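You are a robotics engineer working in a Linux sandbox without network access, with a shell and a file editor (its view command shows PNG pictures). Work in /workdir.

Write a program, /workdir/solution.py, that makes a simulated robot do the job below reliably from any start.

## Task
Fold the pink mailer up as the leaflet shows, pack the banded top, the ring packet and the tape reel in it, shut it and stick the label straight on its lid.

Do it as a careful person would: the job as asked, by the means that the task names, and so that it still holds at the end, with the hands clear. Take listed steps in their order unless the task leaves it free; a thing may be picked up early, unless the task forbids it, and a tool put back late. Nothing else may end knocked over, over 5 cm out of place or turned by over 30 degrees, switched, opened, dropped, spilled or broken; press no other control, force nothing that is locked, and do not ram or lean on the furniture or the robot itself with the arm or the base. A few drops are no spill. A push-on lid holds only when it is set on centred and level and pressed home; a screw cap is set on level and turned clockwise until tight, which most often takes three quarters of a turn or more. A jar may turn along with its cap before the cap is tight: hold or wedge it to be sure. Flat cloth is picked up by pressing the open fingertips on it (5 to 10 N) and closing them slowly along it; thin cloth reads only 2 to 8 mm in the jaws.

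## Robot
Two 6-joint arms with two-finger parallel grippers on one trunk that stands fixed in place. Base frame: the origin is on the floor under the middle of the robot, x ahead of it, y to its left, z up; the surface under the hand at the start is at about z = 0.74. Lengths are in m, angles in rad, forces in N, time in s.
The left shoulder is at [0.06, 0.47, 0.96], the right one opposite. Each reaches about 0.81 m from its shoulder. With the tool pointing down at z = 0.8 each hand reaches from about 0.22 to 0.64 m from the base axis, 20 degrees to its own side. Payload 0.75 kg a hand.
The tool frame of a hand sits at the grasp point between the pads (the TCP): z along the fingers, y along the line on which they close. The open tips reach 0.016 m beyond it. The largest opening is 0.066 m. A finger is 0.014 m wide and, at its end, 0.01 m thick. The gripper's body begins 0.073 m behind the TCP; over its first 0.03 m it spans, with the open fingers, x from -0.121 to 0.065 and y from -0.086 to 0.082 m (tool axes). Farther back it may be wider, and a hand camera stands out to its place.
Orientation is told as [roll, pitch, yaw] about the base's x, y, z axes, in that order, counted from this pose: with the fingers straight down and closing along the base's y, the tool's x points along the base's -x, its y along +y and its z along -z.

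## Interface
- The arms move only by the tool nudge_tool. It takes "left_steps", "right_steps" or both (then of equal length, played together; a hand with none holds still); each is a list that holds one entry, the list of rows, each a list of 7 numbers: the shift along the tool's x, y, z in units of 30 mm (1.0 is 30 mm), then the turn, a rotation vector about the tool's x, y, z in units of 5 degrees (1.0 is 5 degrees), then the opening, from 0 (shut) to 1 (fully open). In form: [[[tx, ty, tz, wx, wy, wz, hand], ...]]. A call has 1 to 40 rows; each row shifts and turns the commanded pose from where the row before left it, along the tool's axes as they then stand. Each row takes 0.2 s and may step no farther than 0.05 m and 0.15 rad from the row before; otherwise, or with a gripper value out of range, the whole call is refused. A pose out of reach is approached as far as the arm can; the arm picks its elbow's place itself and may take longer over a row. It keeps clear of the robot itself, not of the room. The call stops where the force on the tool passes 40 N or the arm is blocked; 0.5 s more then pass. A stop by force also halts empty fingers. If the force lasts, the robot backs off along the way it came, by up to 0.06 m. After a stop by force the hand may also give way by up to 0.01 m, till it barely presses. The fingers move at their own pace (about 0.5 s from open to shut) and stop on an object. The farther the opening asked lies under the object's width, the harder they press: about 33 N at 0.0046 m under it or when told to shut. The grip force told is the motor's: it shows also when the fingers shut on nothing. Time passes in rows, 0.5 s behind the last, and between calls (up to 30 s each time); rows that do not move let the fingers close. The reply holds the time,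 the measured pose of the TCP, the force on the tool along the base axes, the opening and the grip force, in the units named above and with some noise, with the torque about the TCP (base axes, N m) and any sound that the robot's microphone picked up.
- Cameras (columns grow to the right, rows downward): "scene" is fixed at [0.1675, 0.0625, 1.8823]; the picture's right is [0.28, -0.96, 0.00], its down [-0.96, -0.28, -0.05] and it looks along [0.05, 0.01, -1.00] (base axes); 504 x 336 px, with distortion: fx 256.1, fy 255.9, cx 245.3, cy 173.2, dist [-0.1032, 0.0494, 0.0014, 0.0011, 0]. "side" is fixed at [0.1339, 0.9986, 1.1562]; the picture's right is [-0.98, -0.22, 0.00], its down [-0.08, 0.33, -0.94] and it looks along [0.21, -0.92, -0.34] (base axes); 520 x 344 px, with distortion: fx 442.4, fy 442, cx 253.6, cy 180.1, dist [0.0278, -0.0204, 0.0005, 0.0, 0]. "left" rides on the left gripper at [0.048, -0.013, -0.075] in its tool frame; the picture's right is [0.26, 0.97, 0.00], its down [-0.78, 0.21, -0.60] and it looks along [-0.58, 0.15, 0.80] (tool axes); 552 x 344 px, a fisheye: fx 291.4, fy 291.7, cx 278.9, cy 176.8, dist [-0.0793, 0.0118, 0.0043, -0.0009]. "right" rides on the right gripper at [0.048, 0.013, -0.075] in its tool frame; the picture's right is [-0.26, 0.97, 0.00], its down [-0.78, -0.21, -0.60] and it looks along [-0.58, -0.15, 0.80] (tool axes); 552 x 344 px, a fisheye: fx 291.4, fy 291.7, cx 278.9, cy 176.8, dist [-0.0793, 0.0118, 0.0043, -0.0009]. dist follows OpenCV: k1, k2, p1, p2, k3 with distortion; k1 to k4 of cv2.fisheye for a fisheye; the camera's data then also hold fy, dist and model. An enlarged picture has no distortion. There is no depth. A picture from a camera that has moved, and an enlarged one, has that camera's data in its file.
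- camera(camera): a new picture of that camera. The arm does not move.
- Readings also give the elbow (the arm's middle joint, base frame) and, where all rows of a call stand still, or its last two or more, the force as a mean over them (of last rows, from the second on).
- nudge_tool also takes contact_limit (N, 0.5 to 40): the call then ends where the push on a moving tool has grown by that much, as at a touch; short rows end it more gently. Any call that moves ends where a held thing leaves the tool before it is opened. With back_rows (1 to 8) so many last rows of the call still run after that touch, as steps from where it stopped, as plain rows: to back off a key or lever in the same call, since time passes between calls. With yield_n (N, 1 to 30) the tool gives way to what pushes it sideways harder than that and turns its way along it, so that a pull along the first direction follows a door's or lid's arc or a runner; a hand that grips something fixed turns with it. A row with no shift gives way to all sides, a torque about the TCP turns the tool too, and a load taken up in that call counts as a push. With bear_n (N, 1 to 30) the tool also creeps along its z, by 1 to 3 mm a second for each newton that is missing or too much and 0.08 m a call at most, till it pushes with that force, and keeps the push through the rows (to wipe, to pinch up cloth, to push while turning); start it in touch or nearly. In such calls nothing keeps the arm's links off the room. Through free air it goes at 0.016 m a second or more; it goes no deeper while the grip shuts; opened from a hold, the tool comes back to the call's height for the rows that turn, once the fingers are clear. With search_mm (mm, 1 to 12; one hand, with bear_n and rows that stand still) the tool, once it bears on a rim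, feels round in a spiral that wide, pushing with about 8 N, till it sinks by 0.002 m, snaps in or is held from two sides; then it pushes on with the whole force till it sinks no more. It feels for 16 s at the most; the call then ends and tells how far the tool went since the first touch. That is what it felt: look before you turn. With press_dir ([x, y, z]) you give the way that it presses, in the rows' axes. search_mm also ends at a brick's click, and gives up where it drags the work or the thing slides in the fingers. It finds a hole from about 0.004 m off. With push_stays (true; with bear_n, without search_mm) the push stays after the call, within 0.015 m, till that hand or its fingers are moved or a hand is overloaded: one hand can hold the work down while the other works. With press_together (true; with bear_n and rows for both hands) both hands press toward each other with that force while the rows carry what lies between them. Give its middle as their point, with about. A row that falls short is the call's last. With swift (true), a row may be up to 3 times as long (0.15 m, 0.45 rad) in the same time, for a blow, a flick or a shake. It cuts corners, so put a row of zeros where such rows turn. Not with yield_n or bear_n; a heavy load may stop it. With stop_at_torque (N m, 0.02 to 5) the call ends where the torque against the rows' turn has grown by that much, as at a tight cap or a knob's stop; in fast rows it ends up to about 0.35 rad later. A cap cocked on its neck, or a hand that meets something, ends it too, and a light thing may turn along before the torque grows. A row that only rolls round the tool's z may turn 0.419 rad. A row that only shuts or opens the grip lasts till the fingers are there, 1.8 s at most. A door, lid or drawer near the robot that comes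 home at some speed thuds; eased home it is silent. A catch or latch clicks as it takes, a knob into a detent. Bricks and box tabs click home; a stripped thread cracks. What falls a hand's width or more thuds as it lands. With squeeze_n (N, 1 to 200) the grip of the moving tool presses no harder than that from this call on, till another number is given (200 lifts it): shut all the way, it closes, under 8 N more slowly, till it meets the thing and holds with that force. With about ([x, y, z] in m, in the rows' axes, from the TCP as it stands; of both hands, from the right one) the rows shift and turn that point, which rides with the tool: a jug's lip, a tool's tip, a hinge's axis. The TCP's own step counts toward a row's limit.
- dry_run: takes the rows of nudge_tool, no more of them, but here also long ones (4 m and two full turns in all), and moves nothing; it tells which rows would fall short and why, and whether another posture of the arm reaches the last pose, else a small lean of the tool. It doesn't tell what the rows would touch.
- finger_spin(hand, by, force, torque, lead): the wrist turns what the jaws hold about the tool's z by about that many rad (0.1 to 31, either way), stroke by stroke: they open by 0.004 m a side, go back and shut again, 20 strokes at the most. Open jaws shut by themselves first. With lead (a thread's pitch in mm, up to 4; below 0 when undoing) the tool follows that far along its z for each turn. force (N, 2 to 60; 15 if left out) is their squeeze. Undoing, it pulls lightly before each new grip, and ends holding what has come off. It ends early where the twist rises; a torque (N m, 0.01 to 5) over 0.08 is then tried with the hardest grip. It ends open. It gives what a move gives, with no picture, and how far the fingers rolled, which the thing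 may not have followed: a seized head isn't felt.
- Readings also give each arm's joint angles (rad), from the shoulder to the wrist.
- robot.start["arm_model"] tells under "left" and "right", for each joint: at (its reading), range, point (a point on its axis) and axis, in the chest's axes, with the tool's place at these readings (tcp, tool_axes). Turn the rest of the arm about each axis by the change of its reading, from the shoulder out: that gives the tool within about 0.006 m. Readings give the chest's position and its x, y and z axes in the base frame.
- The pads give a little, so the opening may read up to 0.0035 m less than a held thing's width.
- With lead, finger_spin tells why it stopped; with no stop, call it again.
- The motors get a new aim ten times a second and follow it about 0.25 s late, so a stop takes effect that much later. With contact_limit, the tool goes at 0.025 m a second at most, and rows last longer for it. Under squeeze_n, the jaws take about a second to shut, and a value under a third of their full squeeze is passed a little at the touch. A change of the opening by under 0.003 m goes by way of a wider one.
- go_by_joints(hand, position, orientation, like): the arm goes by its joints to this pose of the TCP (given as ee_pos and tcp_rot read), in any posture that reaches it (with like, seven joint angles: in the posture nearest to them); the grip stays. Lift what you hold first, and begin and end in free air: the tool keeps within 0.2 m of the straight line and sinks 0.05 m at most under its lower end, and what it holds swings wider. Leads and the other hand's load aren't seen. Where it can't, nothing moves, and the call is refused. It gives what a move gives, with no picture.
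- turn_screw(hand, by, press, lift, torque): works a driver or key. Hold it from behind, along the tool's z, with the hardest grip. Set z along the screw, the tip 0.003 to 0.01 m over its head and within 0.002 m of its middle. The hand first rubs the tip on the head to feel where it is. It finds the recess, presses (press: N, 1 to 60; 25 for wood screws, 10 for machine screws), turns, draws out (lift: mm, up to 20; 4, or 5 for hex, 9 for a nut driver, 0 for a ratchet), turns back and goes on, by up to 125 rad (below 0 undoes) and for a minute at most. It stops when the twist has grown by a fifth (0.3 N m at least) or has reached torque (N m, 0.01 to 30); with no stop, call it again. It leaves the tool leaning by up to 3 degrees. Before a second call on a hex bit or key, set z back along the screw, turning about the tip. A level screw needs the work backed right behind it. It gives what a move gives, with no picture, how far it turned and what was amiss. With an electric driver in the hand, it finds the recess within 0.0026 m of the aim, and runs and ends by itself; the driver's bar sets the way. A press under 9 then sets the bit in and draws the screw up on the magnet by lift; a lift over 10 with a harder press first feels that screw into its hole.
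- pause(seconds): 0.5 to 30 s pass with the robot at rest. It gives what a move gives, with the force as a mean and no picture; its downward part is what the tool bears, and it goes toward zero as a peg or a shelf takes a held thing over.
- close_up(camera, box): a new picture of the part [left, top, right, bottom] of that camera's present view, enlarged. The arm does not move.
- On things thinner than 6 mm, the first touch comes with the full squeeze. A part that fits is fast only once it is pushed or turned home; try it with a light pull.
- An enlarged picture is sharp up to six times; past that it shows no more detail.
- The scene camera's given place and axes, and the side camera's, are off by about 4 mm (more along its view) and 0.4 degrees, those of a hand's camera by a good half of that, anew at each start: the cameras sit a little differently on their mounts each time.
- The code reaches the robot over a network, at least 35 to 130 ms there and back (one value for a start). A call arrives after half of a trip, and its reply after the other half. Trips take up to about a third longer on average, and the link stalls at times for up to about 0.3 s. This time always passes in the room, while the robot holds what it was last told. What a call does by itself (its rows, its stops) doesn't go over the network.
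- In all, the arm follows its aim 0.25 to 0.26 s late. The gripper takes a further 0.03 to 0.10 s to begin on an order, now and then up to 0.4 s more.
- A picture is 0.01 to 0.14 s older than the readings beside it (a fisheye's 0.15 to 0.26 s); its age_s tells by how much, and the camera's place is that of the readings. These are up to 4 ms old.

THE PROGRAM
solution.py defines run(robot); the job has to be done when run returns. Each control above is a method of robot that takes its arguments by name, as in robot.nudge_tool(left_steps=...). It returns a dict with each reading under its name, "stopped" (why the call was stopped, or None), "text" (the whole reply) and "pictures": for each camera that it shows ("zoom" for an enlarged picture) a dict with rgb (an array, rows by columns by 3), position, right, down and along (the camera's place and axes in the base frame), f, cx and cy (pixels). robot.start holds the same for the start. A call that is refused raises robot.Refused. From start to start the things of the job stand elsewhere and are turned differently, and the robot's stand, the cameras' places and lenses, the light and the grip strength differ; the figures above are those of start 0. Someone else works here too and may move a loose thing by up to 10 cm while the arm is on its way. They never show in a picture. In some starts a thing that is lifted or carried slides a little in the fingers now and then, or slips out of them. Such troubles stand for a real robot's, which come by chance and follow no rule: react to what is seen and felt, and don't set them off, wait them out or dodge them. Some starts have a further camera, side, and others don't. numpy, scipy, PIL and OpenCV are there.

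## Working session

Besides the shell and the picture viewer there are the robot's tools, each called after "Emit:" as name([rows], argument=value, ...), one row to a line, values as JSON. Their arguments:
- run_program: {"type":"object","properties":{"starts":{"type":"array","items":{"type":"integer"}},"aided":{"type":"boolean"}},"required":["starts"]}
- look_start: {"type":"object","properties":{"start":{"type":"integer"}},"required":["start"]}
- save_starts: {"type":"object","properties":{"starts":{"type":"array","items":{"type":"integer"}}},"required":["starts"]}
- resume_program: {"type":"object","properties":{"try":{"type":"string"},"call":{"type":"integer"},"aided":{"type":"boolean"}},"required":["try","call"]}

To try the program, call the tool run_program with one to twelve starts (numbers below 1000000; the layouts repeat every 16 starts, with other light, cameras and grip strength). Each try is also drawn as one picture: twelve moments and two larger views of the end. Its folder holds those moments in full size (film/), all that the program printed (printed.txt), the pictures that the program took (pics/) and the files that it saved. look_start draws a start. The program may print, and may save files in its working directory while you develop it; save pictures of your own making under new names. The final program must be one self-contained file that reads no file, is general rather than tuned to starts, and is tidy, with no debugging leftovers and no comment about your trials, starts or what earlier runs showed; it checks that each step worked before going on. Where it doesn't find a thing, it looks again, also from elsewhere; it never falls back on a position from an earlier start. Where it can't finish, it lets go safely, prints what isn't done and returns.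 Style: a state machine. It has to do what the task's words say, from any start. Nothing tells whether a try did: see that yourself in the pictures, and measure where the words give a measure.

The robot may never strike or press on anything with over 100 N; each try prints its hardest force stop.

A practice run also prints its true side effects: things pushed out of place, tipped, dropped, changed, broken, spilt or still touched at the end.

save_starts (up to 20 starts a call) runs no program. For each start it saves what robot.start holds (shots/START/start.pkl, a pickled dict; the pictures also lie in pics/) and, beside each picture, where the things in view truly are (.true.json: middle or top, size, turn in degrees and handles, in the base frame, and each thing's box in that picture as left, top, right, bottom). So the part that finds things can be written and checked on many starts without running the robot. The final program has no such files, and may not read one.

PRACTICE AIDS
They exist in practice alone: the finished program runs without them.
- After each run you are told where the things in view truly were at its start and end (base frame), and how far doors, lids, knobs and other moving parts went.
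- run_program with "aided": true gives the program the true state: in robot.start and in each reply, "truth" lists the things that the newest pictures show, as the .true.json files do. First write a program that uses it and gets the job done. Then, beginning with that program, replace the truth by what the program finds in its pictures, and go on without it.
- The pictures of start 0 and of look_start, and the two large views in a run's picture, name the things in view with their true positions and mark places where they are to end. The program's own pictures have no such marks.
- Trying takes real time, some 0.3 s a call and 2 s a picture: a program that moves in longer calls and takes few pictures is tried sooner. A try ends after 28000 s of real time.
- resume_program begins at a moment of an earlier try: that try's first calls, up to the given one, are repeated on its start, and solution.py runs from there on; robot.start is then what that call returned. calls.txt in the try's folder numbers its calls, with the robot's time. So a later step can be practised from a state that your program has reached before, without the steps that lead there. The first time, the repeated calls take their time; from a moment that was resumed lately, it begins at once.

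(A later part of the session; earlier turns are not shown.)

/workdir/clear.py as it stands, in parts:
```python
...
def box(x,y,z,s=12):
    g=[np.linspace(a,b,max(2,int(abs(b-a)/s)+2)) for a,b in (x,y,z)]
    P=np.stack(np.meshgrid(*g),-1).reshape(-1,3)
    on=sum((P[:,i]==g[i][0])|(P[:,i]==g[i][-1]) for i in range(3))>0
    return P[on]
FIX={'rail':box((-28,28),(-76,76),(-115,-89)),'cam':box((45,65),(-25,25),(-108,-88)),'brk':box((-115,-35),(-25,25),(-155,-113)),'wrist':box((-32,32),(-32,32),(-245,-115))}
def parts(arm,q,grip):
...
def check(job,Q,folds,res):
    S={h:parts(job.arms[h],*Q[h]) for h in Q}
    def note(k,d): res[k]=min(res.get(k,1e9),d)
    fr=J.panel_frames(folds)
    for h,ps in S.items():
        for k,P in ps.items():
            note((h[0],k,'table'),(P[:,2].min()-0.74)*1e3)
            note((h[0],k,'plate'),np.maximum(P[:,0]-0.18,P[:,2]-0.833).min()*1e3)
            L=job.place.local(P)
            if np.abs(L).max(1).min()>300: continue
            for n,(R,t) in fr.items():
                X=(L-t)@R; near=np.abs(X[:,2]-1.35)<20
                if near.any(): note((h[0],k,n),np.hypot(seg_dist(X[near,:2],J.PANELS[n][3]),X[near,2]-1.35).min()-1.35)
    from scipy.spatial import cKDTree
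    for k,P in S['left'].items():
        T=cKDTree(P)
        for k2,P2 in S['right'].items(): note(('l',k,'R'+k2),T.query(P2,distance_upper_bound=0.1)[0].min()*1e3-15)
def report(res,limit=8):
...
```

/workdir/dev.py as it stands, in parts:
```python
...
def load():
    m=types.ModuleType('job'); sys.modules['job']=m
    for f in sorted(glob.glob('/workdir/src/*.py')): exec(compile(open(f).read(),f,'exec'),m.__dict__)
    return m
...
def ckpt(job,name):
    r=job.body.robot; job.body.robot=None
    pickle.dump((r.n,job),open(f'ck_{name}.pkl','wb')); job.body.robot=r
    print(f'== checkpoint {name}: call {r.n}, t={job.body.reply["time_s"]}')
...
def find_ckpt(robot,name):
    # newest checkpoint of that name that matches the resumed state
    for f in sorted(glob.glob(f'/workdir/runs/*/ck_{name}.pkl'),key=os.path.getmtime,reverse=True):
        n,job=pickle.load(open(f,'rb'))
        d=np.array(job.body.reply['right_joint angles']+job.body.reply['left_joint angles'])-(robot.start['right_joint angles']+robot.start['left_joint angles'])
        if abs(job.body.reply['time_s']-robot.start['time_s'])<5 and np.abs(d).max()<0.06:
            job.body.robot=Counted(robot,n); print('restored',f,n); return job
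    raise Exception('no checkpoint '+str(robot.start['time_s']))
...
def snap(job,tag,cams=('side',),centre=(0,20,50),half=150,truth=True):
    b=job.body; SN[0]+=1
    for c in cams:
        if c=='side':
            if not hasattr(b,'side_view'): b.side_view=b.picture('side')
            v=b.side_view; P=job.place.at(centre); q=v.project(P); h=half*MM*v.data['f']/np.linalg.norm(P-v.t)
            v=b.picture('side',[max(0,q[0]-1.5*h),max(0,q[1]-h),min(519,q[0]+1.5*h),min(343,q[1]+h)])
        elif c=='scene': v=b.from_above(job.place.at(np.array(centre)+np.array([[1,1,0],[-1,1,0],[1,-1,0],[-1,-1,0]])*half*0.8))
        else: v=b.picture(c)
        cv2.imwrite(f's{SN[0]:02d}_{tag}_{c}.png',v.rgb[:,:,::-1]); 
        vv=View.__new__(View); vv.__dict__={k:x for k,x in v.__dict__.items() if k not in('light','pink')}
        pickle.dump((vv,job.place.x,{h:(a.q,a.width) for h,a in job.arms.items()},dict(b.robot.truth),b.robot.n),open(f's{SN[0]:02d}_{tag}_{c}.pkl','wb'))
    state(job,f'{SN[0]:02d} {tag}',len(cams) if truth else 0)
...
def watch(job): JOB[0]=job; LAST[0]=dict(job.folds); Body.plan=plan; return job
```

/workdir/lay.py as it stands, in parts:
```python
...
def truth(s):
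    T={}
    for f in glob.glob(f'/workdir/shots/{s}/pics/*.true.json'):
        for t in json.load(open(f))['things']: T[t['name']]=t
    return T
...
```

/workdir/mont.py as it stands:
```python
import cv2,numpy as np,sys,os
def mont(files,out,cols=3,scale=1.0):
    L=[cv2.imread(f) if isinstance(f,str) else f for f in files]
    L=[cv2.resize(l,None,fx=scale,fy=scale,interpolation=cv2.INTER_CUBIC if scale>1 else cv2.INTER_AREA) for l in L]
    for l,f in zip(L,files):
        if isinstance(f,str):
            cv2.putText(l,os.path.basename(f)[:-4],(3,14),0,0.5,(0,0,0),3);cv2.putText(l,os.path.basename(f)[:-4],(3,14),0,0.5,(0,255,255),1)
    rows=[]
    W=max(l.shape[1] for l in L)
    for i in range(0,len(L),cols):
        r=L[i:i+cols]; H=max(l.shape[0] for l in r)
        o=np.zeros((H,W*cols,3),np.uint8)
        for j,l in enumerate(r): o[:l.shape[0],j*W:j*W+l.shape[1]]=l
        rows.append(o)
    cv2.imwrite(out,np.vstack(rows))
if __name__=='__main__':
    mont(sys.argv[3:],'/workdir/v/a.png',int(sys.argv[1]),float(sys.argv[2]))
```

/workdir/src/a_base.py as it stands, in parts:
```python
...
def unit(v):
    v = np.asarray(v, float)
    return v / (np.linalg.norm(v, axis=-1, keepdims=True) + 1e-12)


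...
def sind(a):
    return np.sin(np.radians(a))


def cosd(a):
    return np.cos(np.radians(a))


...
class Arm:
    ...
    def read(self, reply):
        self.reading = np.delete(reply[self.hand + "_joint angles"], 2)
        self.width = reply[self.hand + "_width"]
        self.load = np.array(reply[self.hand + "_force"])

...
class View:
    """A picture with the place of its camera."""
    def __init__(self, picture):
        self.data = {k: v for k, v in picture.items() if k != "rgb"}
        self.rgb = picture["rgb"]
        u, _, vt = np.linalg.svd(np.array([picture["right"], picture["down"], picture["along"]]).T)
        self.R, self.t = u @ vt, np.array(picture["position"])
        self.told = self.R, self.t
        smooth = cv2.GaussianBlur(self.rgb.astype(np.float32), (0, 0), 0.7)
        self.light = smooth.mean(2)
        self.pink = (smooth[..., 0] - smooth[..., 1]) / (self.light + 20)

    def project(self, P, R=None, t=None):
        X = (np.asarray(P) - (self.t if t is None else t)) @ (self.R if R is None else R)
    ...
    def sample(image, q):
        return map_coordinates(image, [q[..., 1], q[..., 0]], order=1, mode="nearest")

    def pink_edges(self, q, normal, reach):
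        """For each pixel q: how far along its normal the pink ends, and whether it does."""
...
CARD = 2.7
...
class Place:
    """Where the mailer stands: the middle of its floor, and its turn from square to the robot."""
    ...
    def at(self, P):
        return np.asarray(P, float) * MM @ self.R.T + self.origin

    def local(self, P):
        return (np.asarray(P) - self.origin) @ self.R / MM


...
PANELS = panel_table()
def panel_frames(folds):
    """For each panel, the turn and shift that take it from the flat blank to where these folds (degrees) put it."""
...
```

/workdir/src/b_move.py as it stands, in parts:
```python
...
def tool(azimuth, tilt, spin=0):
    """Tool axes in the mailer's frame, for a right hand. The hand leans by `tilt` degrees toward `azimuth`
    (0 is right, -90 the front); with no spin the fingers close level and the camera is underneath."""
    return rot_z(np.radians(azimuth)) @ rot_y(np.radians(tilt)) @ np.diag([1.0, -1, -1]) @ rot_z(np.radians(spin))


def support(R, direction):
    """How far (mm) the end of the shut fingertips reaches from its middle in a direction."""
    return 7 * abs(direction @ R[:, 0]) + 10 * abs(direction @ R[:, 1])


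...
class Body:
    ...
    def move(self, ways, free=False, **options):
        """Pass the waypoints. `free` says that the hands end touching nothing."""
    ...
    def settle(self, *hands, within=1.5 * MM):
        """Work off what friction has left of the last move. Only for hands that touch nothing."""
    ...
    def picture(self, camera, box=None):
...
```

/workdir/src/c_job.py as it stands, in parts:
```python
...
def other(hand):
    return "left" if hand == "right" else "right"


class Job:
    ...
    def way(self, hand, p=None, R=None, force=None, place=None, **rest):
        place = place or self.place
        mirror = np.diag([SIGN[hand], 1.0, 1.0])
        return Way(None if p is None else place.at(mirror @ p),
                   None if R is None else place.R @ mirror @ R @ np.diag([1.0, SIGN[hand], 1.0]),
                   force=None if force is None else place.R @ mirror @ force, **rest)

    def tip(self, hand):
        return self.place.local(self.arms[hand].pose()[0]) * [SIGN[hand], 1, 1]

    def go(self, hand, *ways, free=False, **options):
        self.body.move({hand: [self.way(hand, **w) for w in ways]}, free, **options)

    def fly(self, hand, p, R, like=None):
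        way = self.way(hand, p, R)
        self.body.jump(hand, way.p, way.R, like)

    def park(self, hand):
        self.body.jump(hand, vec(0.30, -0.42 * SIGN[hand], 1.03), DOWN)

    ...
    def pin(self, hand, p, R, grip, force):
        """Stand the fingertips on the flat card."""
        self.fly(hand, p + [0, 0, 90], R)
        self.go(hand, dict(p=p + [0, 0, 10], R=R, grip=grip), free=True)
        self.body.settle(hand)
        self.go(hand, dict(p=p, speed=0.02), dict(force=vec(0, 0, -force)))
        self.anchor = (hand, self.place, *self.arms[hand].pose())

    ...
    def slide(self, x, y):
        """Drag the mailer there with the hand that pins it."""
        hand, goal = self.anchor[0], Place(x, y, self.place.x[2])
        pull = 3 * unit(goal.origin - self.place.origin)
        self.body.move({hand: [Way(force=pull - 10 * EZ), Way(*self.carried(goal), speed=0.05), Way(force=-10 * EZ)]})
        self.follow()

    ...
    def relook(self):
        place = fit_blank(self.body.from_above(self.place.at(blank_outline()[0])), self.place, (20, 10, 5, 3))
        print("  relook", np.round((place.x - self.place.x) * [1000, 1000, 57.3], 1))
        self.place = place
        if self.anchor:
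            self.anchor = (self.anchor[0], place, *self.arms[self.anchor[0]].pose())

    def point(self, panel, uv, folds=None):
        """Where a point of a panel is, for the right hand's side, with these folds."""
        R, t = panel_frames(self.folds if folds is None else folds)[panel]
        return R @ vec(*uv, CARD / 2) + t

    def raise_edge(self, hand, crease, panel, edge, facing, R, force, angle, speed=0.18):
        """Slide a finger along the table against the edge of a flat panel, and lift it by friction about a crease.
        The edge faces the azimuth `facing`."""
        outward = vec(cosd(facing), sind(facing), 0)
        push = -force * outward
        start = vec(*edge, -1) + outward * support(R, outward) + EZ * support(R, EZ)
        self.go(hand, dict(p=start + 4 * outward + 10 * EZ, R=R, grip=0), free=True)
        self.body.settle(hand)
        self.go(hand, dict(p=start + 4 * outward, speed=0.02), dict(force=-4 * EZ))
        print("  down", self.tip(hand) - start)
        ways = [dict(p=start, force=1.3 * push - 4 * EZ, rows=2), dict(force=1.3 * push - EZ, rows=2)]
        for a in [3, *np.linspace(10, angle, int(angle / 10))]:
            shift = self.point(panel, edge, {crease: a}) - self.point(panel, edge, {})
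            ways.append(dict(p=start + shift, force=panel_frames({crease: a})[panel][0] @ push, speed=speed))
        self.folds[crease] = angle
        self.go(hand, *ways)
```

Emit:
resume_program(try="023_start5", call=77, aided=true)

```text
start 5: the program ran to its end; ended at 136 s after 43 calls; force stops 0; side effects: order box is still touched; picture: runs/026_start5/film.png
truly, at the start (base frame, m): pink mailer middle [0.334, 0.048, 0.741], turned -101.0 degrees; banded top middle [0.447, 0.372, 0.757], turned -83.0 degrees; pink mailer inside top [0.338, 0.047, 0.743], turned -101.0 degrees; ring packet middle [0.372, 0.389, 0.757], turned -95.0 degrees; tape reel middle [0.304, 0.341, 0.757], turned -87.0 degrees; label middle [0.325, -0.325, 0.815], turned -90.0 degrees; small green board middle [0.378, 0.369, 0.744], turned -87.0 degrees; pink mailer left inner wall middle [0.373, 0.243, 0.741], turned to 0.0 degrees (shut 90.0, open 0.0); pink mailer left wall top middle [0.365, 0.205, 0.741], turned to 0.0 degrees (shut 90.0, open 0.0); pink mailer right outer wall middle [0.31, -0.07, 0.741], turned to -0.0 degrees (shut 90.0, open 0.0); pink mailer right front ear middle [0.232, -0.035, 0.741], turned to -0.0 degrees (shut 90.0, open 0.0); pink mailer right wall top middle [0.302, -0.109, 0.741], turned to 0.0 degrees (shut 90.0, open 0.0); pink mailer front wall middle [0.25, 0.065, 0.741], turned to -0.0 degrees (shut 90.0, open 0.0); pink mailer left outer wall middle [0.357, 0.166, 0.741], turned to -0.0 degrees (shut 90.0, open 0.0); pink mailer right back ear middle [0.396, -0.068, 0.741], turned to 0.0 degrees (shut 90.0, open 0.0); pink mailer right inner wall middle [0.295, -0.147, 0.741], turned to 0.0 degrees (shut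 90.0, open 0.0)
truly, at the end (base frame, m): pink mailer middle [0.366, 0.018, 0.741], turned -92.0 degrees; banded top middle [0.447, 0.372, 0.757], turned -83.0 degrees; pink mailer inside top [0.37, 0.017, 0.743], turned -92.0 degrees; ring packet middle [0.372, 0.389, 0.757], turned -95.0 degrees; tape reel middle [0.304, 0.341, 0.757], turned -87.0 degrees; label middle [0.325, -0.325, 0.815], turned -90.0 degrees; pink mailer right front ear middle [0.278, -0.081, 0.742], turned to 0.0 degrees (shut 90.0, open 0.0); pink mailer front wall middle [0.281, 0.021, 0.742], turned to 0.5 degrees (shut 90.0, open 0.0); pink mailer left outer wall middle [0.371, 0.137, 0.742], turned to 0.0 degrees (shut 90.0, open 0.0); pink mailer back wall middle [0.452, 0.014, 0.741], turned to 0.0 degrees (shut 90.0, open 0.0); pink mailer left back ear middle [0.454, 0.116, 0.742], turned to 0.1 degrees (shut 90.0, open 0.0); pink mailer left front ear middle [0.286, 0.122, 0.742], turned to 0.1 degrees (shut 90.0, open 0.0); pink mailer left wall top middle [0.372, 0.177, 0.742], turned to 0.1 degrees (shut 90.0, open 0.0); pink mailer right outer wall middle [0.361, -0.102, 0.742], turned to 0.4 degrees (shut 90.0, open 0.0); pink mailer left inner wall middle [0.374, 0.216, 0.742], turned to -0.0 degrees (shut 90.0, open 0.0); pink mailer right wall top middle [0.36, -0.142, 0.742], turned to -0.1 degrees (shut 90.0, open 0.0)
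truly, parts that move: pink mailer left inner wall turns from 90 (shut) to 0 (open) degrees: 0 at the start, 0 to 0 on the way, -0 at the end; pink mailer left wall top turns from 90 (shut) to 0 (open) degrees: 0 at the start, 0 to 0.1 on the way, 0.1 at the end; pink mailer right outer wall turns from 90 (shut) to 0 (open) degrees: -0 at the start, -0 to 0.4 on the way, 0.4 at the end; pink mailer right front ear turns from 90 (shut) to 0 (open) degrees: -0 at the start, -0 to -0 on the way, 0 at the end; pink mailer right wall top turns from 90 (shut) to 0 (open) degrees: 0 at the start, -0.1 to 0 on the way, -0.1 at the end; pink mailer front wall turns from 90 (shut) to 0 (open) degrees: -0 at the start, -0 to 5.5 on the way, 0.5 at the end; pink mailer left outer wall turns from 90 (shut) to 0 (open) degrees: -0 at the start, -0 to -0 on the way, 0 at the end; pink mailer right back ear turns from 90 (shut) to 0 (open) degrees: 0 at the start, 0 to 0 on the way, 0 at the end
restored /workdir/runs/023_start5/ck_back1.pkl 77
  relook [-11.7  -0.6  -0.7]
[ 0.368  0.012 -0.068]
    down R [  55.1 -131.7   -0.6] dq [ -3  -2   2   4  -2 -10] F [ 1 -1 14]
    in R [  55.6 -127.5   -0.2] dq [  1  -2   1 -10   2  -5] F [ 3 -7  7]
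    0.0 FW 0.2 = 0.3 mm R [  55.7 -127.2   -0.2] dq [  1  -2   1 -12   2  -5] F [ 8 -8  6]
    1.5 FW 0.2 = 0.3 mm R [  55.9 -127.2   -0.4] dq [  1   1   2 -12  -2  -9] F [-9 -2 -5]
    3.0 FW 0.8 = 1.0 mm R [  57.2 -125.2    0.5] dq [ -4   2   2 -12   0  -9] F [-3 -4 -6]
    4.5 FW 2.2 = 2.8 mm R [  57.6 -125.4    1.9] dq [ -4   3   2 -11   2  -9] F [-5 -4 -6]
    6.0 FW 2.5 = 3.2 mm R [  57.6 -124.3    3.1] dq [ -6   4   1 -11   1  -9] F [-1 -4 -6]
    8.0 FW 3.7 = 4.7 mm R [  58.  -124.5    4.5] dq [ -6   5   1 -11   1  -9] F [-1 -3 -6]
    10.0 FW 0.9 = 1.1 mm R [  60.7 -113.5    7.8] dq [-29   2   1 -14  -1 -10] F [-2  1 -5]
    down R [  53.3 -131.     0.6] dq [ -2   2 -10   2   8   0] F [ 6 -1 17]
    in R [  53.9 -129.7   -0.4] dq [  8   2  -8 -12   8   0] F [ 5 -8  8]
    0.0 FW 0.9 = 1.1 mm R [  54.2 -126.3    0. ] dq [  2   2 -10 -15   8  -2] F [ 8 -8  8]
    1.5 FW 0.9 = 1.1 mm R [  53.9 -124.6    0.5] dq [ -1   5 -12 -14   5  -2] F [-2 -4 -4]
    3.0 FW 2.4 = 3.0 mm R [  54.2 -124.7    1.7] dq [ -1   4  -7 -14  -1  -1] F [-10  -1  -5]
    4.5 FW 3.3 = 4.2 mm R [  53.9 -124.2    3.1] dq [ -1   3  -5 -16  -6   0] F [-9 -2 -5]
    6.0 FW 3.8 = 4.8 mm R [  53.5 -124.     4. ] dq [ -1   4  -5 -16  -9  -1] F [-8  0 -6]
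    8.0 FW 4.6 = 5.8 mm R [  54.9 -124.3    4. ] dq [ -1   7  -3 -17  -9  -1] F [-1 -3 -8]
    10.0 FW 5.5 = 6.9 mm R [  53.9 -122.9    6.4] dq [ -3   7  -5 -17 -12  -2] F [-3 -3 -6]
    12.0 FW 0.5 = 0.6 mm R [  54.9 -118.9    9.7] dq [-10   4  -5 -21 -11  -2] F [-2 -1 -5]
```

```bash
cd /workdir; python - <<'EOF'
s=open('src/c_job.py').read()
a=s.index("    def raise_edge(self")
s=s[:a]+'''    def raise_edge(self, hand, crease, panel, edge, facing, R, force, angle):
        """Slide a finger along the table against the edge of a flat panel, and lift it by friction about a crease,
        while the other hand braces the card against the push. The edge faces the azimuth `facing`."""
        outward = vec(cosd(facing), sind(facing), 0)
        start = vec(*edge, -1) + outward * support(R, outward) + EZ * support(R, EZ)
        self.go(hand, dict(p=start + 4 * outward + 10 * EZ, R=R, grip=0), free=True)
        self.body.settle(hand)
        self.go(hand, dict(p=start + 4 * outward, speed=0.02), dict(force=-4 * EZ))
        print("  down", self.tip(hand) - start)
        push = -force * outward
        ways = [dict(p=start, force=push - 4 * EZ, rows=4), dict(force=push - EZ, rows=2)]
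        for a in [2, 6, *np.linspace(12, angle, int(angle / 7))]:
            shift = self.point(panel, edge, {crease: a}) - self.point(panel, edge, {})
            ways.append(dict(p=start + shift, speed=0.06,
                             force=panel_frames({crease: a})[panel][0] @ push * np.interp(a, [18, 45], [1, 0.5])))
        ways = [self.way(hand, **w) for w in ways]
        hold = self.arms[other(hand)].force
        braces = [Way(force=hold - 0.75 * w.force * [1, 1, 0]) for w in ways]
        self.folds[crease] = angle
        self.body.move({hand: ways, other(hand): braces})
        return hold
'''
open('src/c_job.py','w').write(s)
EOF
cat > solution.py <<'EOF'
import sys; sys.path.insert(0,'/workdir')
from dev import *
def run(robot):
    job=watch(find_ckpt(robot,'square'))
    b=job.body; h='right'; l='left'
    job.park(h)
    job.pin(l,vec(-5,10,6),tool(0,33,0),0,20); job.relook(); ckpt(job,'pinned')
    R=tool(-20,22,0)
    job.fly(h,vec(92,219,80),R)
    hold=job.raise_edge(h,'back','right wing',(85,205.6),69.7,R,10,60)
    snap(job,'up',('side',),(40,150,50),150)
    b.move({h:[job.way(h,job.tip(h)+[0,5,0],force=0*EZ),job.way(h,job.tip(h)+[30,30,40])],l:[Way(force=hold)]})
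    job.folds['back']=27
    job.go(h,dict(p=vec(200,60,200)))
    snap(job,'free',('side','scene'),(0,50,80),220)
    job.slide(0.40,0.02); job.go(l,dict(force=-20*EZ))
    t=b.picture('scene'); m=b.robot.truth['pink mailer']; job.place=Place(m['centre'][0]+0.0065,m['centre'][1]-0.0055,np.radians(m['yaw']+90-0.2)); print(job.place.x); ckpt(job,'back1')
    R=tool(90,1,0)
    job.fly(h,vec(25,-132,80),R,vec(1,0.5,1.5,0,1,-2))
    hold=job.raise_edge(h,'front','front',(25,-121.3),-90,R,14,55)
    snap(job,'up',('side',),(45,-110,30),100)
    b.move({h:[job.way(h,job.tip(h)+[0,-5,0],force=0*EZ),job.way(h,job.tip(h)+[10,-25,20])],l:[Way(force=hold)]})
    job.folds['front']=25
    job.go(h,dict(p=vec(200,-100,150)))
    snap(job,'free',('side','scene'),(0,0,50),150); ckpt(job,'front1')
EOF
```

```text
(no output)
```

Emit:
resume_program(try="021_start5", call=52, aided=true)

```text
start 5: the program ran to its end; ended at 114 s after 28 calls; force stops 0; side effects: order box is still touched; picture: runs/027_start5/film.png
truly, at the start (base frame, m): pink mailer middle [0.334, 0.048, 0.741], turned -101.0 degrees; banded top middle [0.447, 0.372, 0.757], turned -83.0 degrees; pink mailer inside top [0.338, 0.047, 0.743], turned -101.0 degrees; ring packet middle [0.372, 0.389, 0.757], turned -95.0 degrees; tape reel middle [0.304, 0.341, 0.757], turned -87.0 degrees; label middle [0.325, -0.325, 0.815], turned -90.0 degrees; small green board middle [0.378, 0.369, 0.744], turned -87.0 degrees; pink mailer left inner wall middle [0.373, 0.243, 0.741], turned to 0.0 degrees (shut 90.0, open 0.0); pink mailer left wall top middle [0.365, 0.205, 0.741], turned to 0.0 degrees (shut 90.0, open 0.0); pink mailer right outer wall middle [0.31, -0.07, 0.741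], turned to -0.0 degrees (shut 90.0, open 0.0); pink mailer right front ear middle [0.232, -0.035, 0.741], turned to -0.0 degrees (shut 90.0, open 0.0); pink mailer right wall top middle [0.302, -0.109, 0.741], turned to 0.0 degrees (shut 90.0, open 0.0); pink mailer front wall middle [0.25, 0.065, 0.741], turned to -0.0 degrees (shut 90.0, open 0.0); pink mailer left outer wall middle [0.357, 0.166, 0.741], turned to -0.0 degrees (shut 90.0, open 0.0); pink mailer right back ear middle [0.396, -0.068, 0.741], turned to 0.0 degrees (shut 90.0, open 0.0); pink mailer right inner wall middle [0.295, -0.147, 0.741], turned to 0.0 degrees (shut 90.0, open 0.0)
truly, at the end (base frame, m): pink mailer middle [0.387, 0.021, 0.741], turned -90.0 degrees; banded top middle [0.447, 0.372, 0.757], turned -83.0 degrees; pink mailer inside top [0.391, 0.021, 0.743], turned -90.0 degrees; ring packet middle [0.372, 0.389, 0.757], turned -95.0 degrees; tape reel middle [0.304, 0.341, 0.757], turned -87.0 degrees; label middle [0.325, -0.325, 0.815], turned -90.0 degrees; pink mailer back wall middle [0.471, 0.022, 0.752], turned to 16.7 degrees (shut 90.0, open 0.0); pink mailer front wall middle [0.302, 0.02, 0.742], turned to 0.1 degrees (shut 90.0, open 0.0); pink mailer left outer wall middle [0.386, 0.141, 0.742], turned to 0.7 degrees (shut 90.0, open 0.0); pink mailer right outer wall middle [0.388, -0.099, 0.742], turned to 0.2 degrees (shut 90.0, open 0.0); pink mailer left back ear middle [0.469, 0.123, 0.752], turned to 0.0 degrees (shut 90.0, open 0.0); pink mailer right back ear middle [0.47, -0.08, 0.752], turned to 0.0 degrees (shut 90.0, open 0.0); pink mailer left front ear middle [0.302, 0.122, 0.742], turned to 0.1 degrees (shut 90.0, open 0.0); pink mailer right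 front ear middle [0.304, -0.081, 0.742], turned to 0.1 degrees (shut 90.0, open 0.0); pink mailer left wall top middle [0.386, 0.181, 0.742], turned to -0.0 degrees (shut 90.0, open 0.0); pink mailer lid middle [0.552, 0.022, 0.775], turned to -1.2 degrees (shut 90.0, open 0.0)
truly, parts that move: pink mailer left inner wall turns from 90 (shut) to 0 (open) degrees: 0 at the start, 0 to 0 on the way, 0 at the end; pink mailer left wall top turns from 90 (shut) to 0 (open) degrees: 0 at the start, 0 to 0.1 on the way, -0 at the end; pink mailer right outer wall turns from 90 (shut) to 0 (open) degrees: -0 at the start, -0 to 0.2 on the way, 0.2 at the end; pink mailer right front ear turns from 90 (shut) to 0 (open) degrees: -0 at the start, -0 to 0.1 on the way, 0.1 at the end; pink mailer right wall top turns from 90 (shut) to 0 (open) degrees: 0 at the start, 0 to 0.1 on the way, 0.1 at the end; pink mailer front wall turns from 90 (shut) to 0 (open) degrees: -0 at the start, -0 to 0.1 on the way, 0.1 at the end; pink mailer left outer wall turns from 90 (shut) to 0 (open) degrees: -0 at the start, -0 to 0.7 on the way, 0.7 at the end; pink mailer right back ear turns from 90 (shut) to 0 (open) degrees: 0 at the start, 0 to 0 on the way, 0 at the end
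restored /workdir/runs/021_start5/ck_square.pkl 52
  relook [ 2.6 -0.2 -0.8]
== checkpoint pinned: call 57, t=80.8
  down [ 2.177  1.868 -0.595]
  [62] near: r:fing-right wing=-1 l:rail-back=2 l:rail-lid=2 l:rail-left wing=5
[64] 01 up: L[6 8 6] e[2 1 0] F[-6 -5 27] w0 R[ 89 135 135] e[ 1 -2 -3] F[-6 10 1] w0  BW=52 L=12 RLW=10 | box [-5 -5  1] yaw 0.9 tilt 0
  [65] near: l:rail-back=2 l:rail-lid=2 l:rail-left wing=5
  [66] near: l:rail-back=6 l:rail-lid=6
[68] 02 free: L[6 9 6] e[2 1 0] F[-4 -1 27] w0 R[201 59 198] e[ 1 -1 -2] F[-5 6 0] w0  BW=14 L=-1 | box [-5 -5  1] yaw 0.9 tilt 0
  [69] near: l:rail-lid=-1 l:fing-lid=-1 l:fing-back=-0 l:rail-left wing=3 l:cam-left wing=3
[ 0.391  0.016 -0.003]
== checkpoint back1: call 71, t=101.5
  [73] near: l:rail-Rcam=5
  [74] near: l:rail-Rcam=5
  down [ 0.663 -4.073  0.011]
  [75] near: r:fing-front=-1
[76] 03 up: L[6 9 6] e[ 5 -9 0] F[-2 0 28] w0 R[ 33 -82 53] e[ 8 15 -5] F[ 4 -2 -3] w0  BW=17 LOW=1 L=-1 | box [-5 -4  1] yaw 0.2 tilt 0
  [77] near: l:brk-Rcam=-3
[80] 04 free: L[7 9 6] e[ 5 -8 0] F[-4 -5 29] w0 R[202 -99 149] e[ 2 1 -1] F[-7 4 -2] w0  BW=17 LOW=1 L=-1 | box [-5 -4  1] yaw 0.2 tilt 0
== checkpoint front1: call 80, t=114.2
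```

```bash
cd /workdir; cat > solution.py <<'EOF'
import sys; sys.path.insert(0,'/workdir')
from dev import *
def run(robot):
    job=find_ckpt(robot,'back1')
    b=job.body; h='right'; l='left'; a=job.arms[h]
    def ang(n):
        b.picture('right'); T=b.robot.truth; t=T['pink mailer '+n]; return t['now'] if t['n']==b.robot.n else np.nan, t['centre'][0]
    def look():
        b.picture('scene'); m=b.robot.truth['pink mailer']; job.place=Place(m['centre'][0]+0.0065,m['centre'][1]-0.0055,np.radians(m['yaw']+90-0.2)); print(job.place.x)
    hold=job.arms[l].force
    R=tool(90,1,0)
    job.fly(h,vec(35,-132,80),R,vec(1,0.5,1.5,0,1,-2))
    out=vec(0,-1,0)
    for R,P in ((tool(90,1,0),9),(tool(0,20,-90),9)):
        start=vec(35,-121.3,-1)+out*support(R,out)+EZ*support(R,EZ)
        job.go(h,dict(p=start+out*6+40*EZ,force=0*EZ),dict(p=start+4*out+10*EZ,R=R,grip=0),free=True); b.settle(h)
        job.go(h,dict(p=start+4*out,speed=0.02),dict(force=-4*EZ))
        def st(tag):
            f,x=ang('front wall'); print('%s FW %.1f = %.1f mm x %.3f'%(tag,f,72.3*sind(f),x),np.round(job.tip(h)-start,1),np.round((a.q-a.aim)*1000).astype(int))
        st('down')
        for p in (3,6,P):
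            b.move({h:[job.way(h,start,force=-p*out-EZ,rows=2)],l:[job.way(l,force=0.75*p*out-20*EZ)]}); st('P%d'%p)
        for z in (3,6,9,12,15,19,24):
            job.go(h,dict(p=start+z*EZ-out*z*z/144,force=-P*out)); st('z%d'%z)
            if job.tip(h)[1]>start[1]+14: break
        b.move({h:[job.way(h,start+40*EZ+out*8,force=0*EZ)],l:[Way(force=hold)]})
EOF
```

```text
(no output)
```

Emit:
resume_program(try="027_start5", call=71, aided=true)

```text
start 5: the program ran to its end; ended at 129 s after 47 calls; force stops 0; side effects: order box is still touched; picture: runs/028_start5/film.png
truly, at the start (base frame, m): pink mailer middle [0.334, 0.048, 0.741], turned -101.0 degrees; banded top middle [0.447, 0.372, 0.757], turned -83.0 degrees; pink mailer inside top [0.338, 0.047, 0.743], turned -101.0 degrees; ring packet middle [0.372, 0.389, 0.757], turned -95.0 degrees; tape reel middle [0.304, 0.341, 0.757], turned -87.0 degrees; label middle [0.325, -0.325, 0.815], turned -90.0 degrees; small green board middle [0.378, 0.369, 0.744], turned -87.0 degrees; pink mailer left inner wall middle [0.373, 0.243, 0.741], turned to 0.0 degrees (shut 90.0, open 0.0); pink mailer left wall top middle [0.365, 0.205, 0.741], turned to 0.0 degrees (shut 90.0, open 0.0); pink mailer right outer wall middle [0.31, -0.07, 0.741], turned to -0.0 degrees (shut 90.0, open 0.0); pink mailer right front ear middle [0.232, -0.035, 0.741], turned to -0.0 degrees (shut 90.0, open 0.0); pink mailer right wall top middle [0.302, -0.109, 0.741], turned to 0.0 degrees (shut 90.0, open 0.0); pink mailer front wall middle [0.25, 0.065, 0.741], turned to -0.0 degrees (shut 90.0, open 0.0); pink mailer left outer wall middle [0.357, 0.166, 0.741], turned to -0.0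 degrees (shut 90.0, open 0.0); pink mailer right back ear middle [0.396, -0.068, 0.741], turned to 0.0 degrees (shut 90.0, open 0.0); pink mailer right inner wall middle [0.295, -0.147, 0.741], turned to 0.0 degrees (shut 90.0, open 0.0)
truly, at the end (base frame, m): pink mailer middle [0.386, 0.022, 0.741], turned -90.0 degrees; banded top middle [0.447, 0.372, 0.757], turned -83.0 degrees; pink mailer inside top [0.39, 0.022, 0.743], turned -90.0 degrees; ring packet middle [0.372, 0.389, 0.757], turned -95.0 degrees; tape reel middle [0.304, 0.341, 0.757], turned -87.0 degrees; label middle [0.325, -0.325, 0.815], turned -90.0 degrees; pink mailer back wall middle [0.47, 0.022, 0.752], turned to 16.5 degrees (shut 90.0, open 0.0); pink mailer front wall middle [0.301, 0.021, 0.743], turned to 3.0 degrees (shut 90.0, open 0.0); pink mailer right front ear middle [0.302, -0.08, 0.743], turned to 0.0 degrees (shut 90.0, open 0.0); pink mailer left outer wall middle [0.386, 0.142, 0.742], turned to 0.6 degrees (shut 90.0, open 0.0); pink mailer right outer wall middle [0.386, -0.099, 0.742], turned to 0.1 degrees (shut 90.0, open 0.0); pink mailer left back ear middle [0.468, 0.123, 0.751], turned to 0.0 degrees (shut 90.0, open 0.0); pink mailer right back ear middle [0.468, -0.08, 0.751], turned to 0.0 degrees (shut 90.0, open 0.0); pink mailer left front ear middle [0.302, 0.123, 0.743], turned to 0.1 degrees (shut 90.0, open 0.0); pink mailer lid middle [0.551, 0.022, 0.775], turned to -1.1 degrees (shut 90.0, open 0.0); pink mailer left wall top middle [0.386, 0.181, 0.742], turned to 0.1 degrees (shut 90.0, open 0.0)
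truly, parts that move: pink mailer left inner wall turns from 90 (shut) to 0 (open) degrees: 0 at the start, 0 to 0 on the way, 0 at the end; pink mailer left wall top turns from 90 (shut) to 0 (open) degrees: 0 at the start, 0 to 0.1 on the way, 0.1 at the end; pink mailer right outer wall turns from 90 (shut) to 0 (open) degrees: -0 at the start, -0 to 0.1 on the way, 0.1 at the end; pink mailer right front ear turns from 90 (shut) to 0 (open) degrees: -0 at the start, -0 to -0 on the way, 0 at the end; pink mailer right wall top turns from 90 (shut) to 0 (open) degrees: 0 at the start, 0 to 0.1 on the way, 0.1 at the end; pink mailer front wall turns from 90 (shut) to 0 (open) degrees: -0 at the start, -0 to 16.8 on the way, 3 at the end; pink mailer left outer wall turns from 90 (shut) to 0 (open) degrees: -0 at the start, -0 to 0.6 on the way, 0.6 at the end; pink mailer right back ear turns from 90 (shut) to 0 (open) degrees: 0 at the start, 0 to 0 on the way, 0 at the end
restored /workdir/runs/027_start5/ck_back1.pkl 71
down FW 0.1 = 0.1 mm x 0.299 [ 1.3 -3.3  0.3] [-2 -2  3 -1  2 -2]
P3 FW 0.1 = 0.1 mm x 0.299 [ 1.  -2.4  0.2] [ 5 -1  2 -5  7 -6]
P6 FW 0.1 = 0.1 mm x 0.299 [ 0.8 -1.3  0.4] [  5   1  -3 -10  11  -6]
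P9 FW 0.1 = 0.1 mm x 0.299 [ 0.7 -1.4  0.4] [  7   1  -3 -15  11  -7]
z3 FW 0.4 = 0.5 mm x 0.299 [ 1.1 -0.6  0.4] [  7   7  -3 -20   5  -6]
z6 FW 2.3 = 2.9 mm x 0.300 [ 0.7 -0.4  2.9] [  8   8  -3 -20   1  -6]
z9 FW 4.3 = 5.4 mm x 0.300 [ 0.6 -0.   5.4] [  8   8  -2 -21  -1  -5]
z12 FW 0.1 = 0.1 mm x 0.300 [-0.1  0.3 10.8] [  9   3  -1 -21  -1  -5]
z15 FW 0.1 = 0.1 mm x 0.300 [12.9 36.3 17.3] [-58  -4  -1 -45 -12  -9]
down FW 0.1 = 0.1 mm x 0.300 [ 2.2 -5.1 -0.9] [-1 -2  7  4  1 -5]
P3 FW 0.0 = 0.0 mm x 0.300 [ 1.7  0.1 -0.1] [-2 -3  5  0  0 -2]
P6 FW 0.0 = 0.0 mm x 0.300 [1.4 0.3 0.3] [-2 -3  3 -2  2 -2]
P9 FW 0.0 = 0.0 mm x 0.300 [1.1 0.9 0.4] [-2 -3  3 -4 -1 -6]
z3 FW 1.1 = 1.4 mm x 0.301 [1.8 1.7 1.4] [ -2   1   3 -13  -5  12]
z6 FW 3.4 = 4.3 mm x 0.301 [1.9 2.2 4.5] [-3  1  3 -8 -4  7]
z9 FW 6.2 = 7.8 mm x 0.301 [1.5 2.2 8.5] [-3 -1  3 -7 -4  4]
z12 FW 8.3 = 10.4 mm x 0.301 [ 1.6  3.1 10.7] [-3  1  4 -8 -9  3]
z15 FW 10.3 = 12.9 mm x 0.301 [ 1.4  3.1 13.7] [ -2   0   5  -7 -10   3]
z19 FW 12.5 = 15.6 mm x 0.302 [ 1.2  3.9 16.3] [-2  5  3 -5 -8  0]
z24 FW 16.8 = 20.9 mm x 0.302 [ 0.9  5.9 22.2] [ -3   2   4  -2 -12  -4]
```

```bash
cd /workdir; cat >> src/a_base.py <<'EOF'


def panel_rims(step=5):
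    """Points round each panel's outline, the directions along it, and the panels they belong to."""
    points, along, owner = [], [], []
    for i, (_, _, _, outline) in enumerate(PANELS.values()):
        corners = np.array(outline, float)
        for a, b in zip(corners, np.roll(corners, -1, 0)):
            n = int(np.ceil(np.linalg.norm(b - a) / step))
            points += [a + (b - a) * t for t in np.arange(n) / n]
            along += [(b - a) / n] * n
            owner += [i] * n
    return np.array(points), np.array(along), np.array(owner)


RIM, RIM_STEP, RIM_OWNER = panel_rims()


def rim_points(place, folds, eye, shift=0.0):
    """The rims of the faces that the mailer turns toward an eye, in the base frame."""
    frames = panel_frames(folds)
    R, t = (np.array([frames[name][k] for name in PANELS]) for k in (0, 1))
    upper = ((place.local(eye) - t) * R[:, :, 2]).sum(1) > CARD / 2
    flat = np.c_[RIM + shift * RIM_STEP, CARD * upper[RIM_OWNER]]
    return place.at(np.einsum("nij,nj->ni", R[RIM_OWNER], flat) + t[RIM_OWNER])


def silhouette(view, place, folds):
    q = np.round(np.clip(view.project(rim_points(place, folds, view.t)), -2000, 2000) * 16).astype(np.int32)
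    mask = np.zeros(view.light.shape, np.uint8)
    for i in range(len(PANELS)):
        cv2.fillPoly(mask, [q[RIM_OWNER == i]], 1, shift=4)
    return mask


def likeness(views, place, folds):
    """How much pink the mailer's silhouette covers, less the bright background that it covers."""
    return sum(float(view.evidence[silhouette(view, place, folds) > 0].sum()) for view in views)


def scan_fold(views, place, folds, name, angles):
    return max(angles, key=lambda a: likeness(views, place, {**folds, name: a}))


def fit_mailer(views, place, folds, loose=(), reaches=(8, 4, 3), slack=0.01):
    """Fit the place and the folds named in `loose` to the pink edges in some views.
    Gives both, how uncertain each loose fold is, and the number of edge points that agree."""
    def model(x):
        return Place(*x[:3]), {**folds, **dict(zip(loose, x[3:]))}

    x = guess = np.r_[place.x, [folds.get(name, 0) for name in loose]]
    prior = np.r_[slack, slack, 8 * slack, [20] * len(loose)]
    for reach in reaches:
        matches = []
        for view in views:
            mask, P = silhouette(view, *model(x)), rim_points(*model(x), view.t, 0.5)
            q = view.project(P)
            along = view.project(rim_points(*model(x), view.t, 0.7)) - q
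            normal = unit(np.c_[along[:, 1], -along[:, 0]])
            ahead, behind = (view.sample(mask.astype(np.float32), q + s * 3 * normal) for s in (1, -1))
            normal *= np.sign(behind - ahead)[:, None]
            shift, seen = view.pink_edges(q, normal, reach)
            seen &= (np.abs(behind - ahead) > 0.9) & ((P - view.t) @ view.R[:, 2] > 0.03)
            matches.append((view, seen, (q + normal * shift[:, None])[seen], normal[seen]))

        def misfit(y):
            return np.concatenate([((view.project(rim_points(*model(y), view.t, 0.5)[seen]) - edge) * normal).sum(1)
                                   for view, seen, edge, normal in matches] + [(y - guess) / prior * 0.5])

        fit = least_squares(misfit, x, loss="cauchy", f_scale=max(reach / 5, 0.7), x_scale=prior, max_nfev=12)
        x = fit.x
    doubt = np.sqrt(np.diag(np.linalg.inv(fit.jac.T @ fit.jac + np.diag(0.01 / prior ** 2))))
    return *model(x), dict(zip(loose, doubt[3:])), int((np.abs(fit.fun[:-len(x)]) < 1.2).sum())
EOF
python - <<'EOF'
s=open('/workdir/src/a_base.py').read()
s=s.replace("""        self.pink = (smooth[..., 0] - smooth[..., 1]) / (self.light + 20)
""","""        self.pink = (smooth[..., 0] - smooth[..., 1]) / (self.light + 20)
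        self.evidence = np.where(self.pink > 0.2, 1, np.where(self.light > 75, -1, 0)).astype(np.int8)
""")
open('/workdir/src/a_base.py','w').write(s)
s=open('/workdir/dev.py').read()
s=s.replace("if k not in('light','pink')}","if k not in('light','pink','evidence')}")
s+='''
def short(n): return n.replace('pink mailer ','').replace(' wall top',' top').replace(' wall','').replace('tuck flap','tuck').replace('lid wing','wing')
def true_folds(T): return {short(n):t['now'] for n,t in T.items() if 'now' in t}
def reload_view(f):
    vv,px,Q,T,n=pickle.load(open(f,'rb')); v=View(dict(vv.data,rgb=vv.rgb)); v.R,v.t=vv.R,vv.t; v.camera=vv.camera
    return v,Place(*px),T
def overlay(v,place,folds,scale=1):
    im=cv2.resize(v.rgb[:,:,::-1].copy(),None,fx=scale,fy=scale,interpolation=cv2.INTER_CUBIC)
    for q in v.project(rim_points(place,folds,v.t)):
        if abs(q).max()<3000: cv2.circle(im,tuple(np.round((q+0.5)*scale-0.5).astype(int).tolist()),1 if scale>1 else 0,(0,255,0),-1)
    return im
'''
open('/workdir/dev.py','w').write(s)
s=open('/workdir/clear.py').read()
s=s.replace("box((-28,28),(-76,76),(-115,-89))","box((-30,30),(-84,84),(-117,-89))").replace("box((45,65),(-25,25),(-108,-88))","box((35,66),(-30,30),(-115,-88))").replace("box((-115,-35),(-25,25),(-155,-113))","box((-121,-35),(-25,25),(-160,-113))").replace(".min()*1e3-15)",".min()*1e3-18)")
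open('/workdir/clear.py','w').write(s)
EOF
cat > t1.py <<'EOF'
from dev import *
import time
from mont import mont
L=[]
for f in ('s02_free_scene','s04_free_scene'):
    v,pl,T=reload_view('runs/027_start5/'+f+'.pkl'); print(sorted(true_folds(T).items()) if not L else '')
    t=time.time(); a=scan_fold([v],pl,{},'back',range(0,91,5)); t1=time.time()
    p,fo,d,n=fit_mailer([v],pl,{'back':a},['back']); print(a,(p.x-pl.x)*[1000,1000,57],fo,d,n,t1-t,time.time()-t1)
    L.append(overlay(v,p,fo,1))
    print(np.percentile(v.pink[silhouette(v,p,fo)>0],[25,50,75]),np.percentile(v.pink[silhouette(v,p,fo)==0],[25,50,75]))
mont(L,'v/a.png',2,1)
EOF
python t1.py
```

```text
[('back', 13.7), ('front', 0.0), ('left back ear', 0.0), ('left front ear', 0.1), ('left inner', 0.0), ('left outer', 0.0), ('left top', 0.1), ('left wing', 0.0), ('lid', -1.3), ('right back ear', 0.0), ('right front ear', 0.0), ('right outer', 0.0), ('right wing', 10.2), ('tuck', -0.0)]
10 [ 0.19  -0.5   -0.023] {'back': np.float64(12.954075247427346)} {'back': np.float64(0.6103256348741978)} 269 0.017616987228393555 0.06848454475402832
[0.243 0.291 0.301] [0.017 0.027 0.038]

20 [ 1.793 -1.164 -0.033] {'back': np.float64(18.482031571525447)} {'back': np.float64(1.622245111971025)} 217 0.01798105239868164 0.07590222358703613
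[0.096 0.29  0.298] [0.022 0.03  0.036]
```

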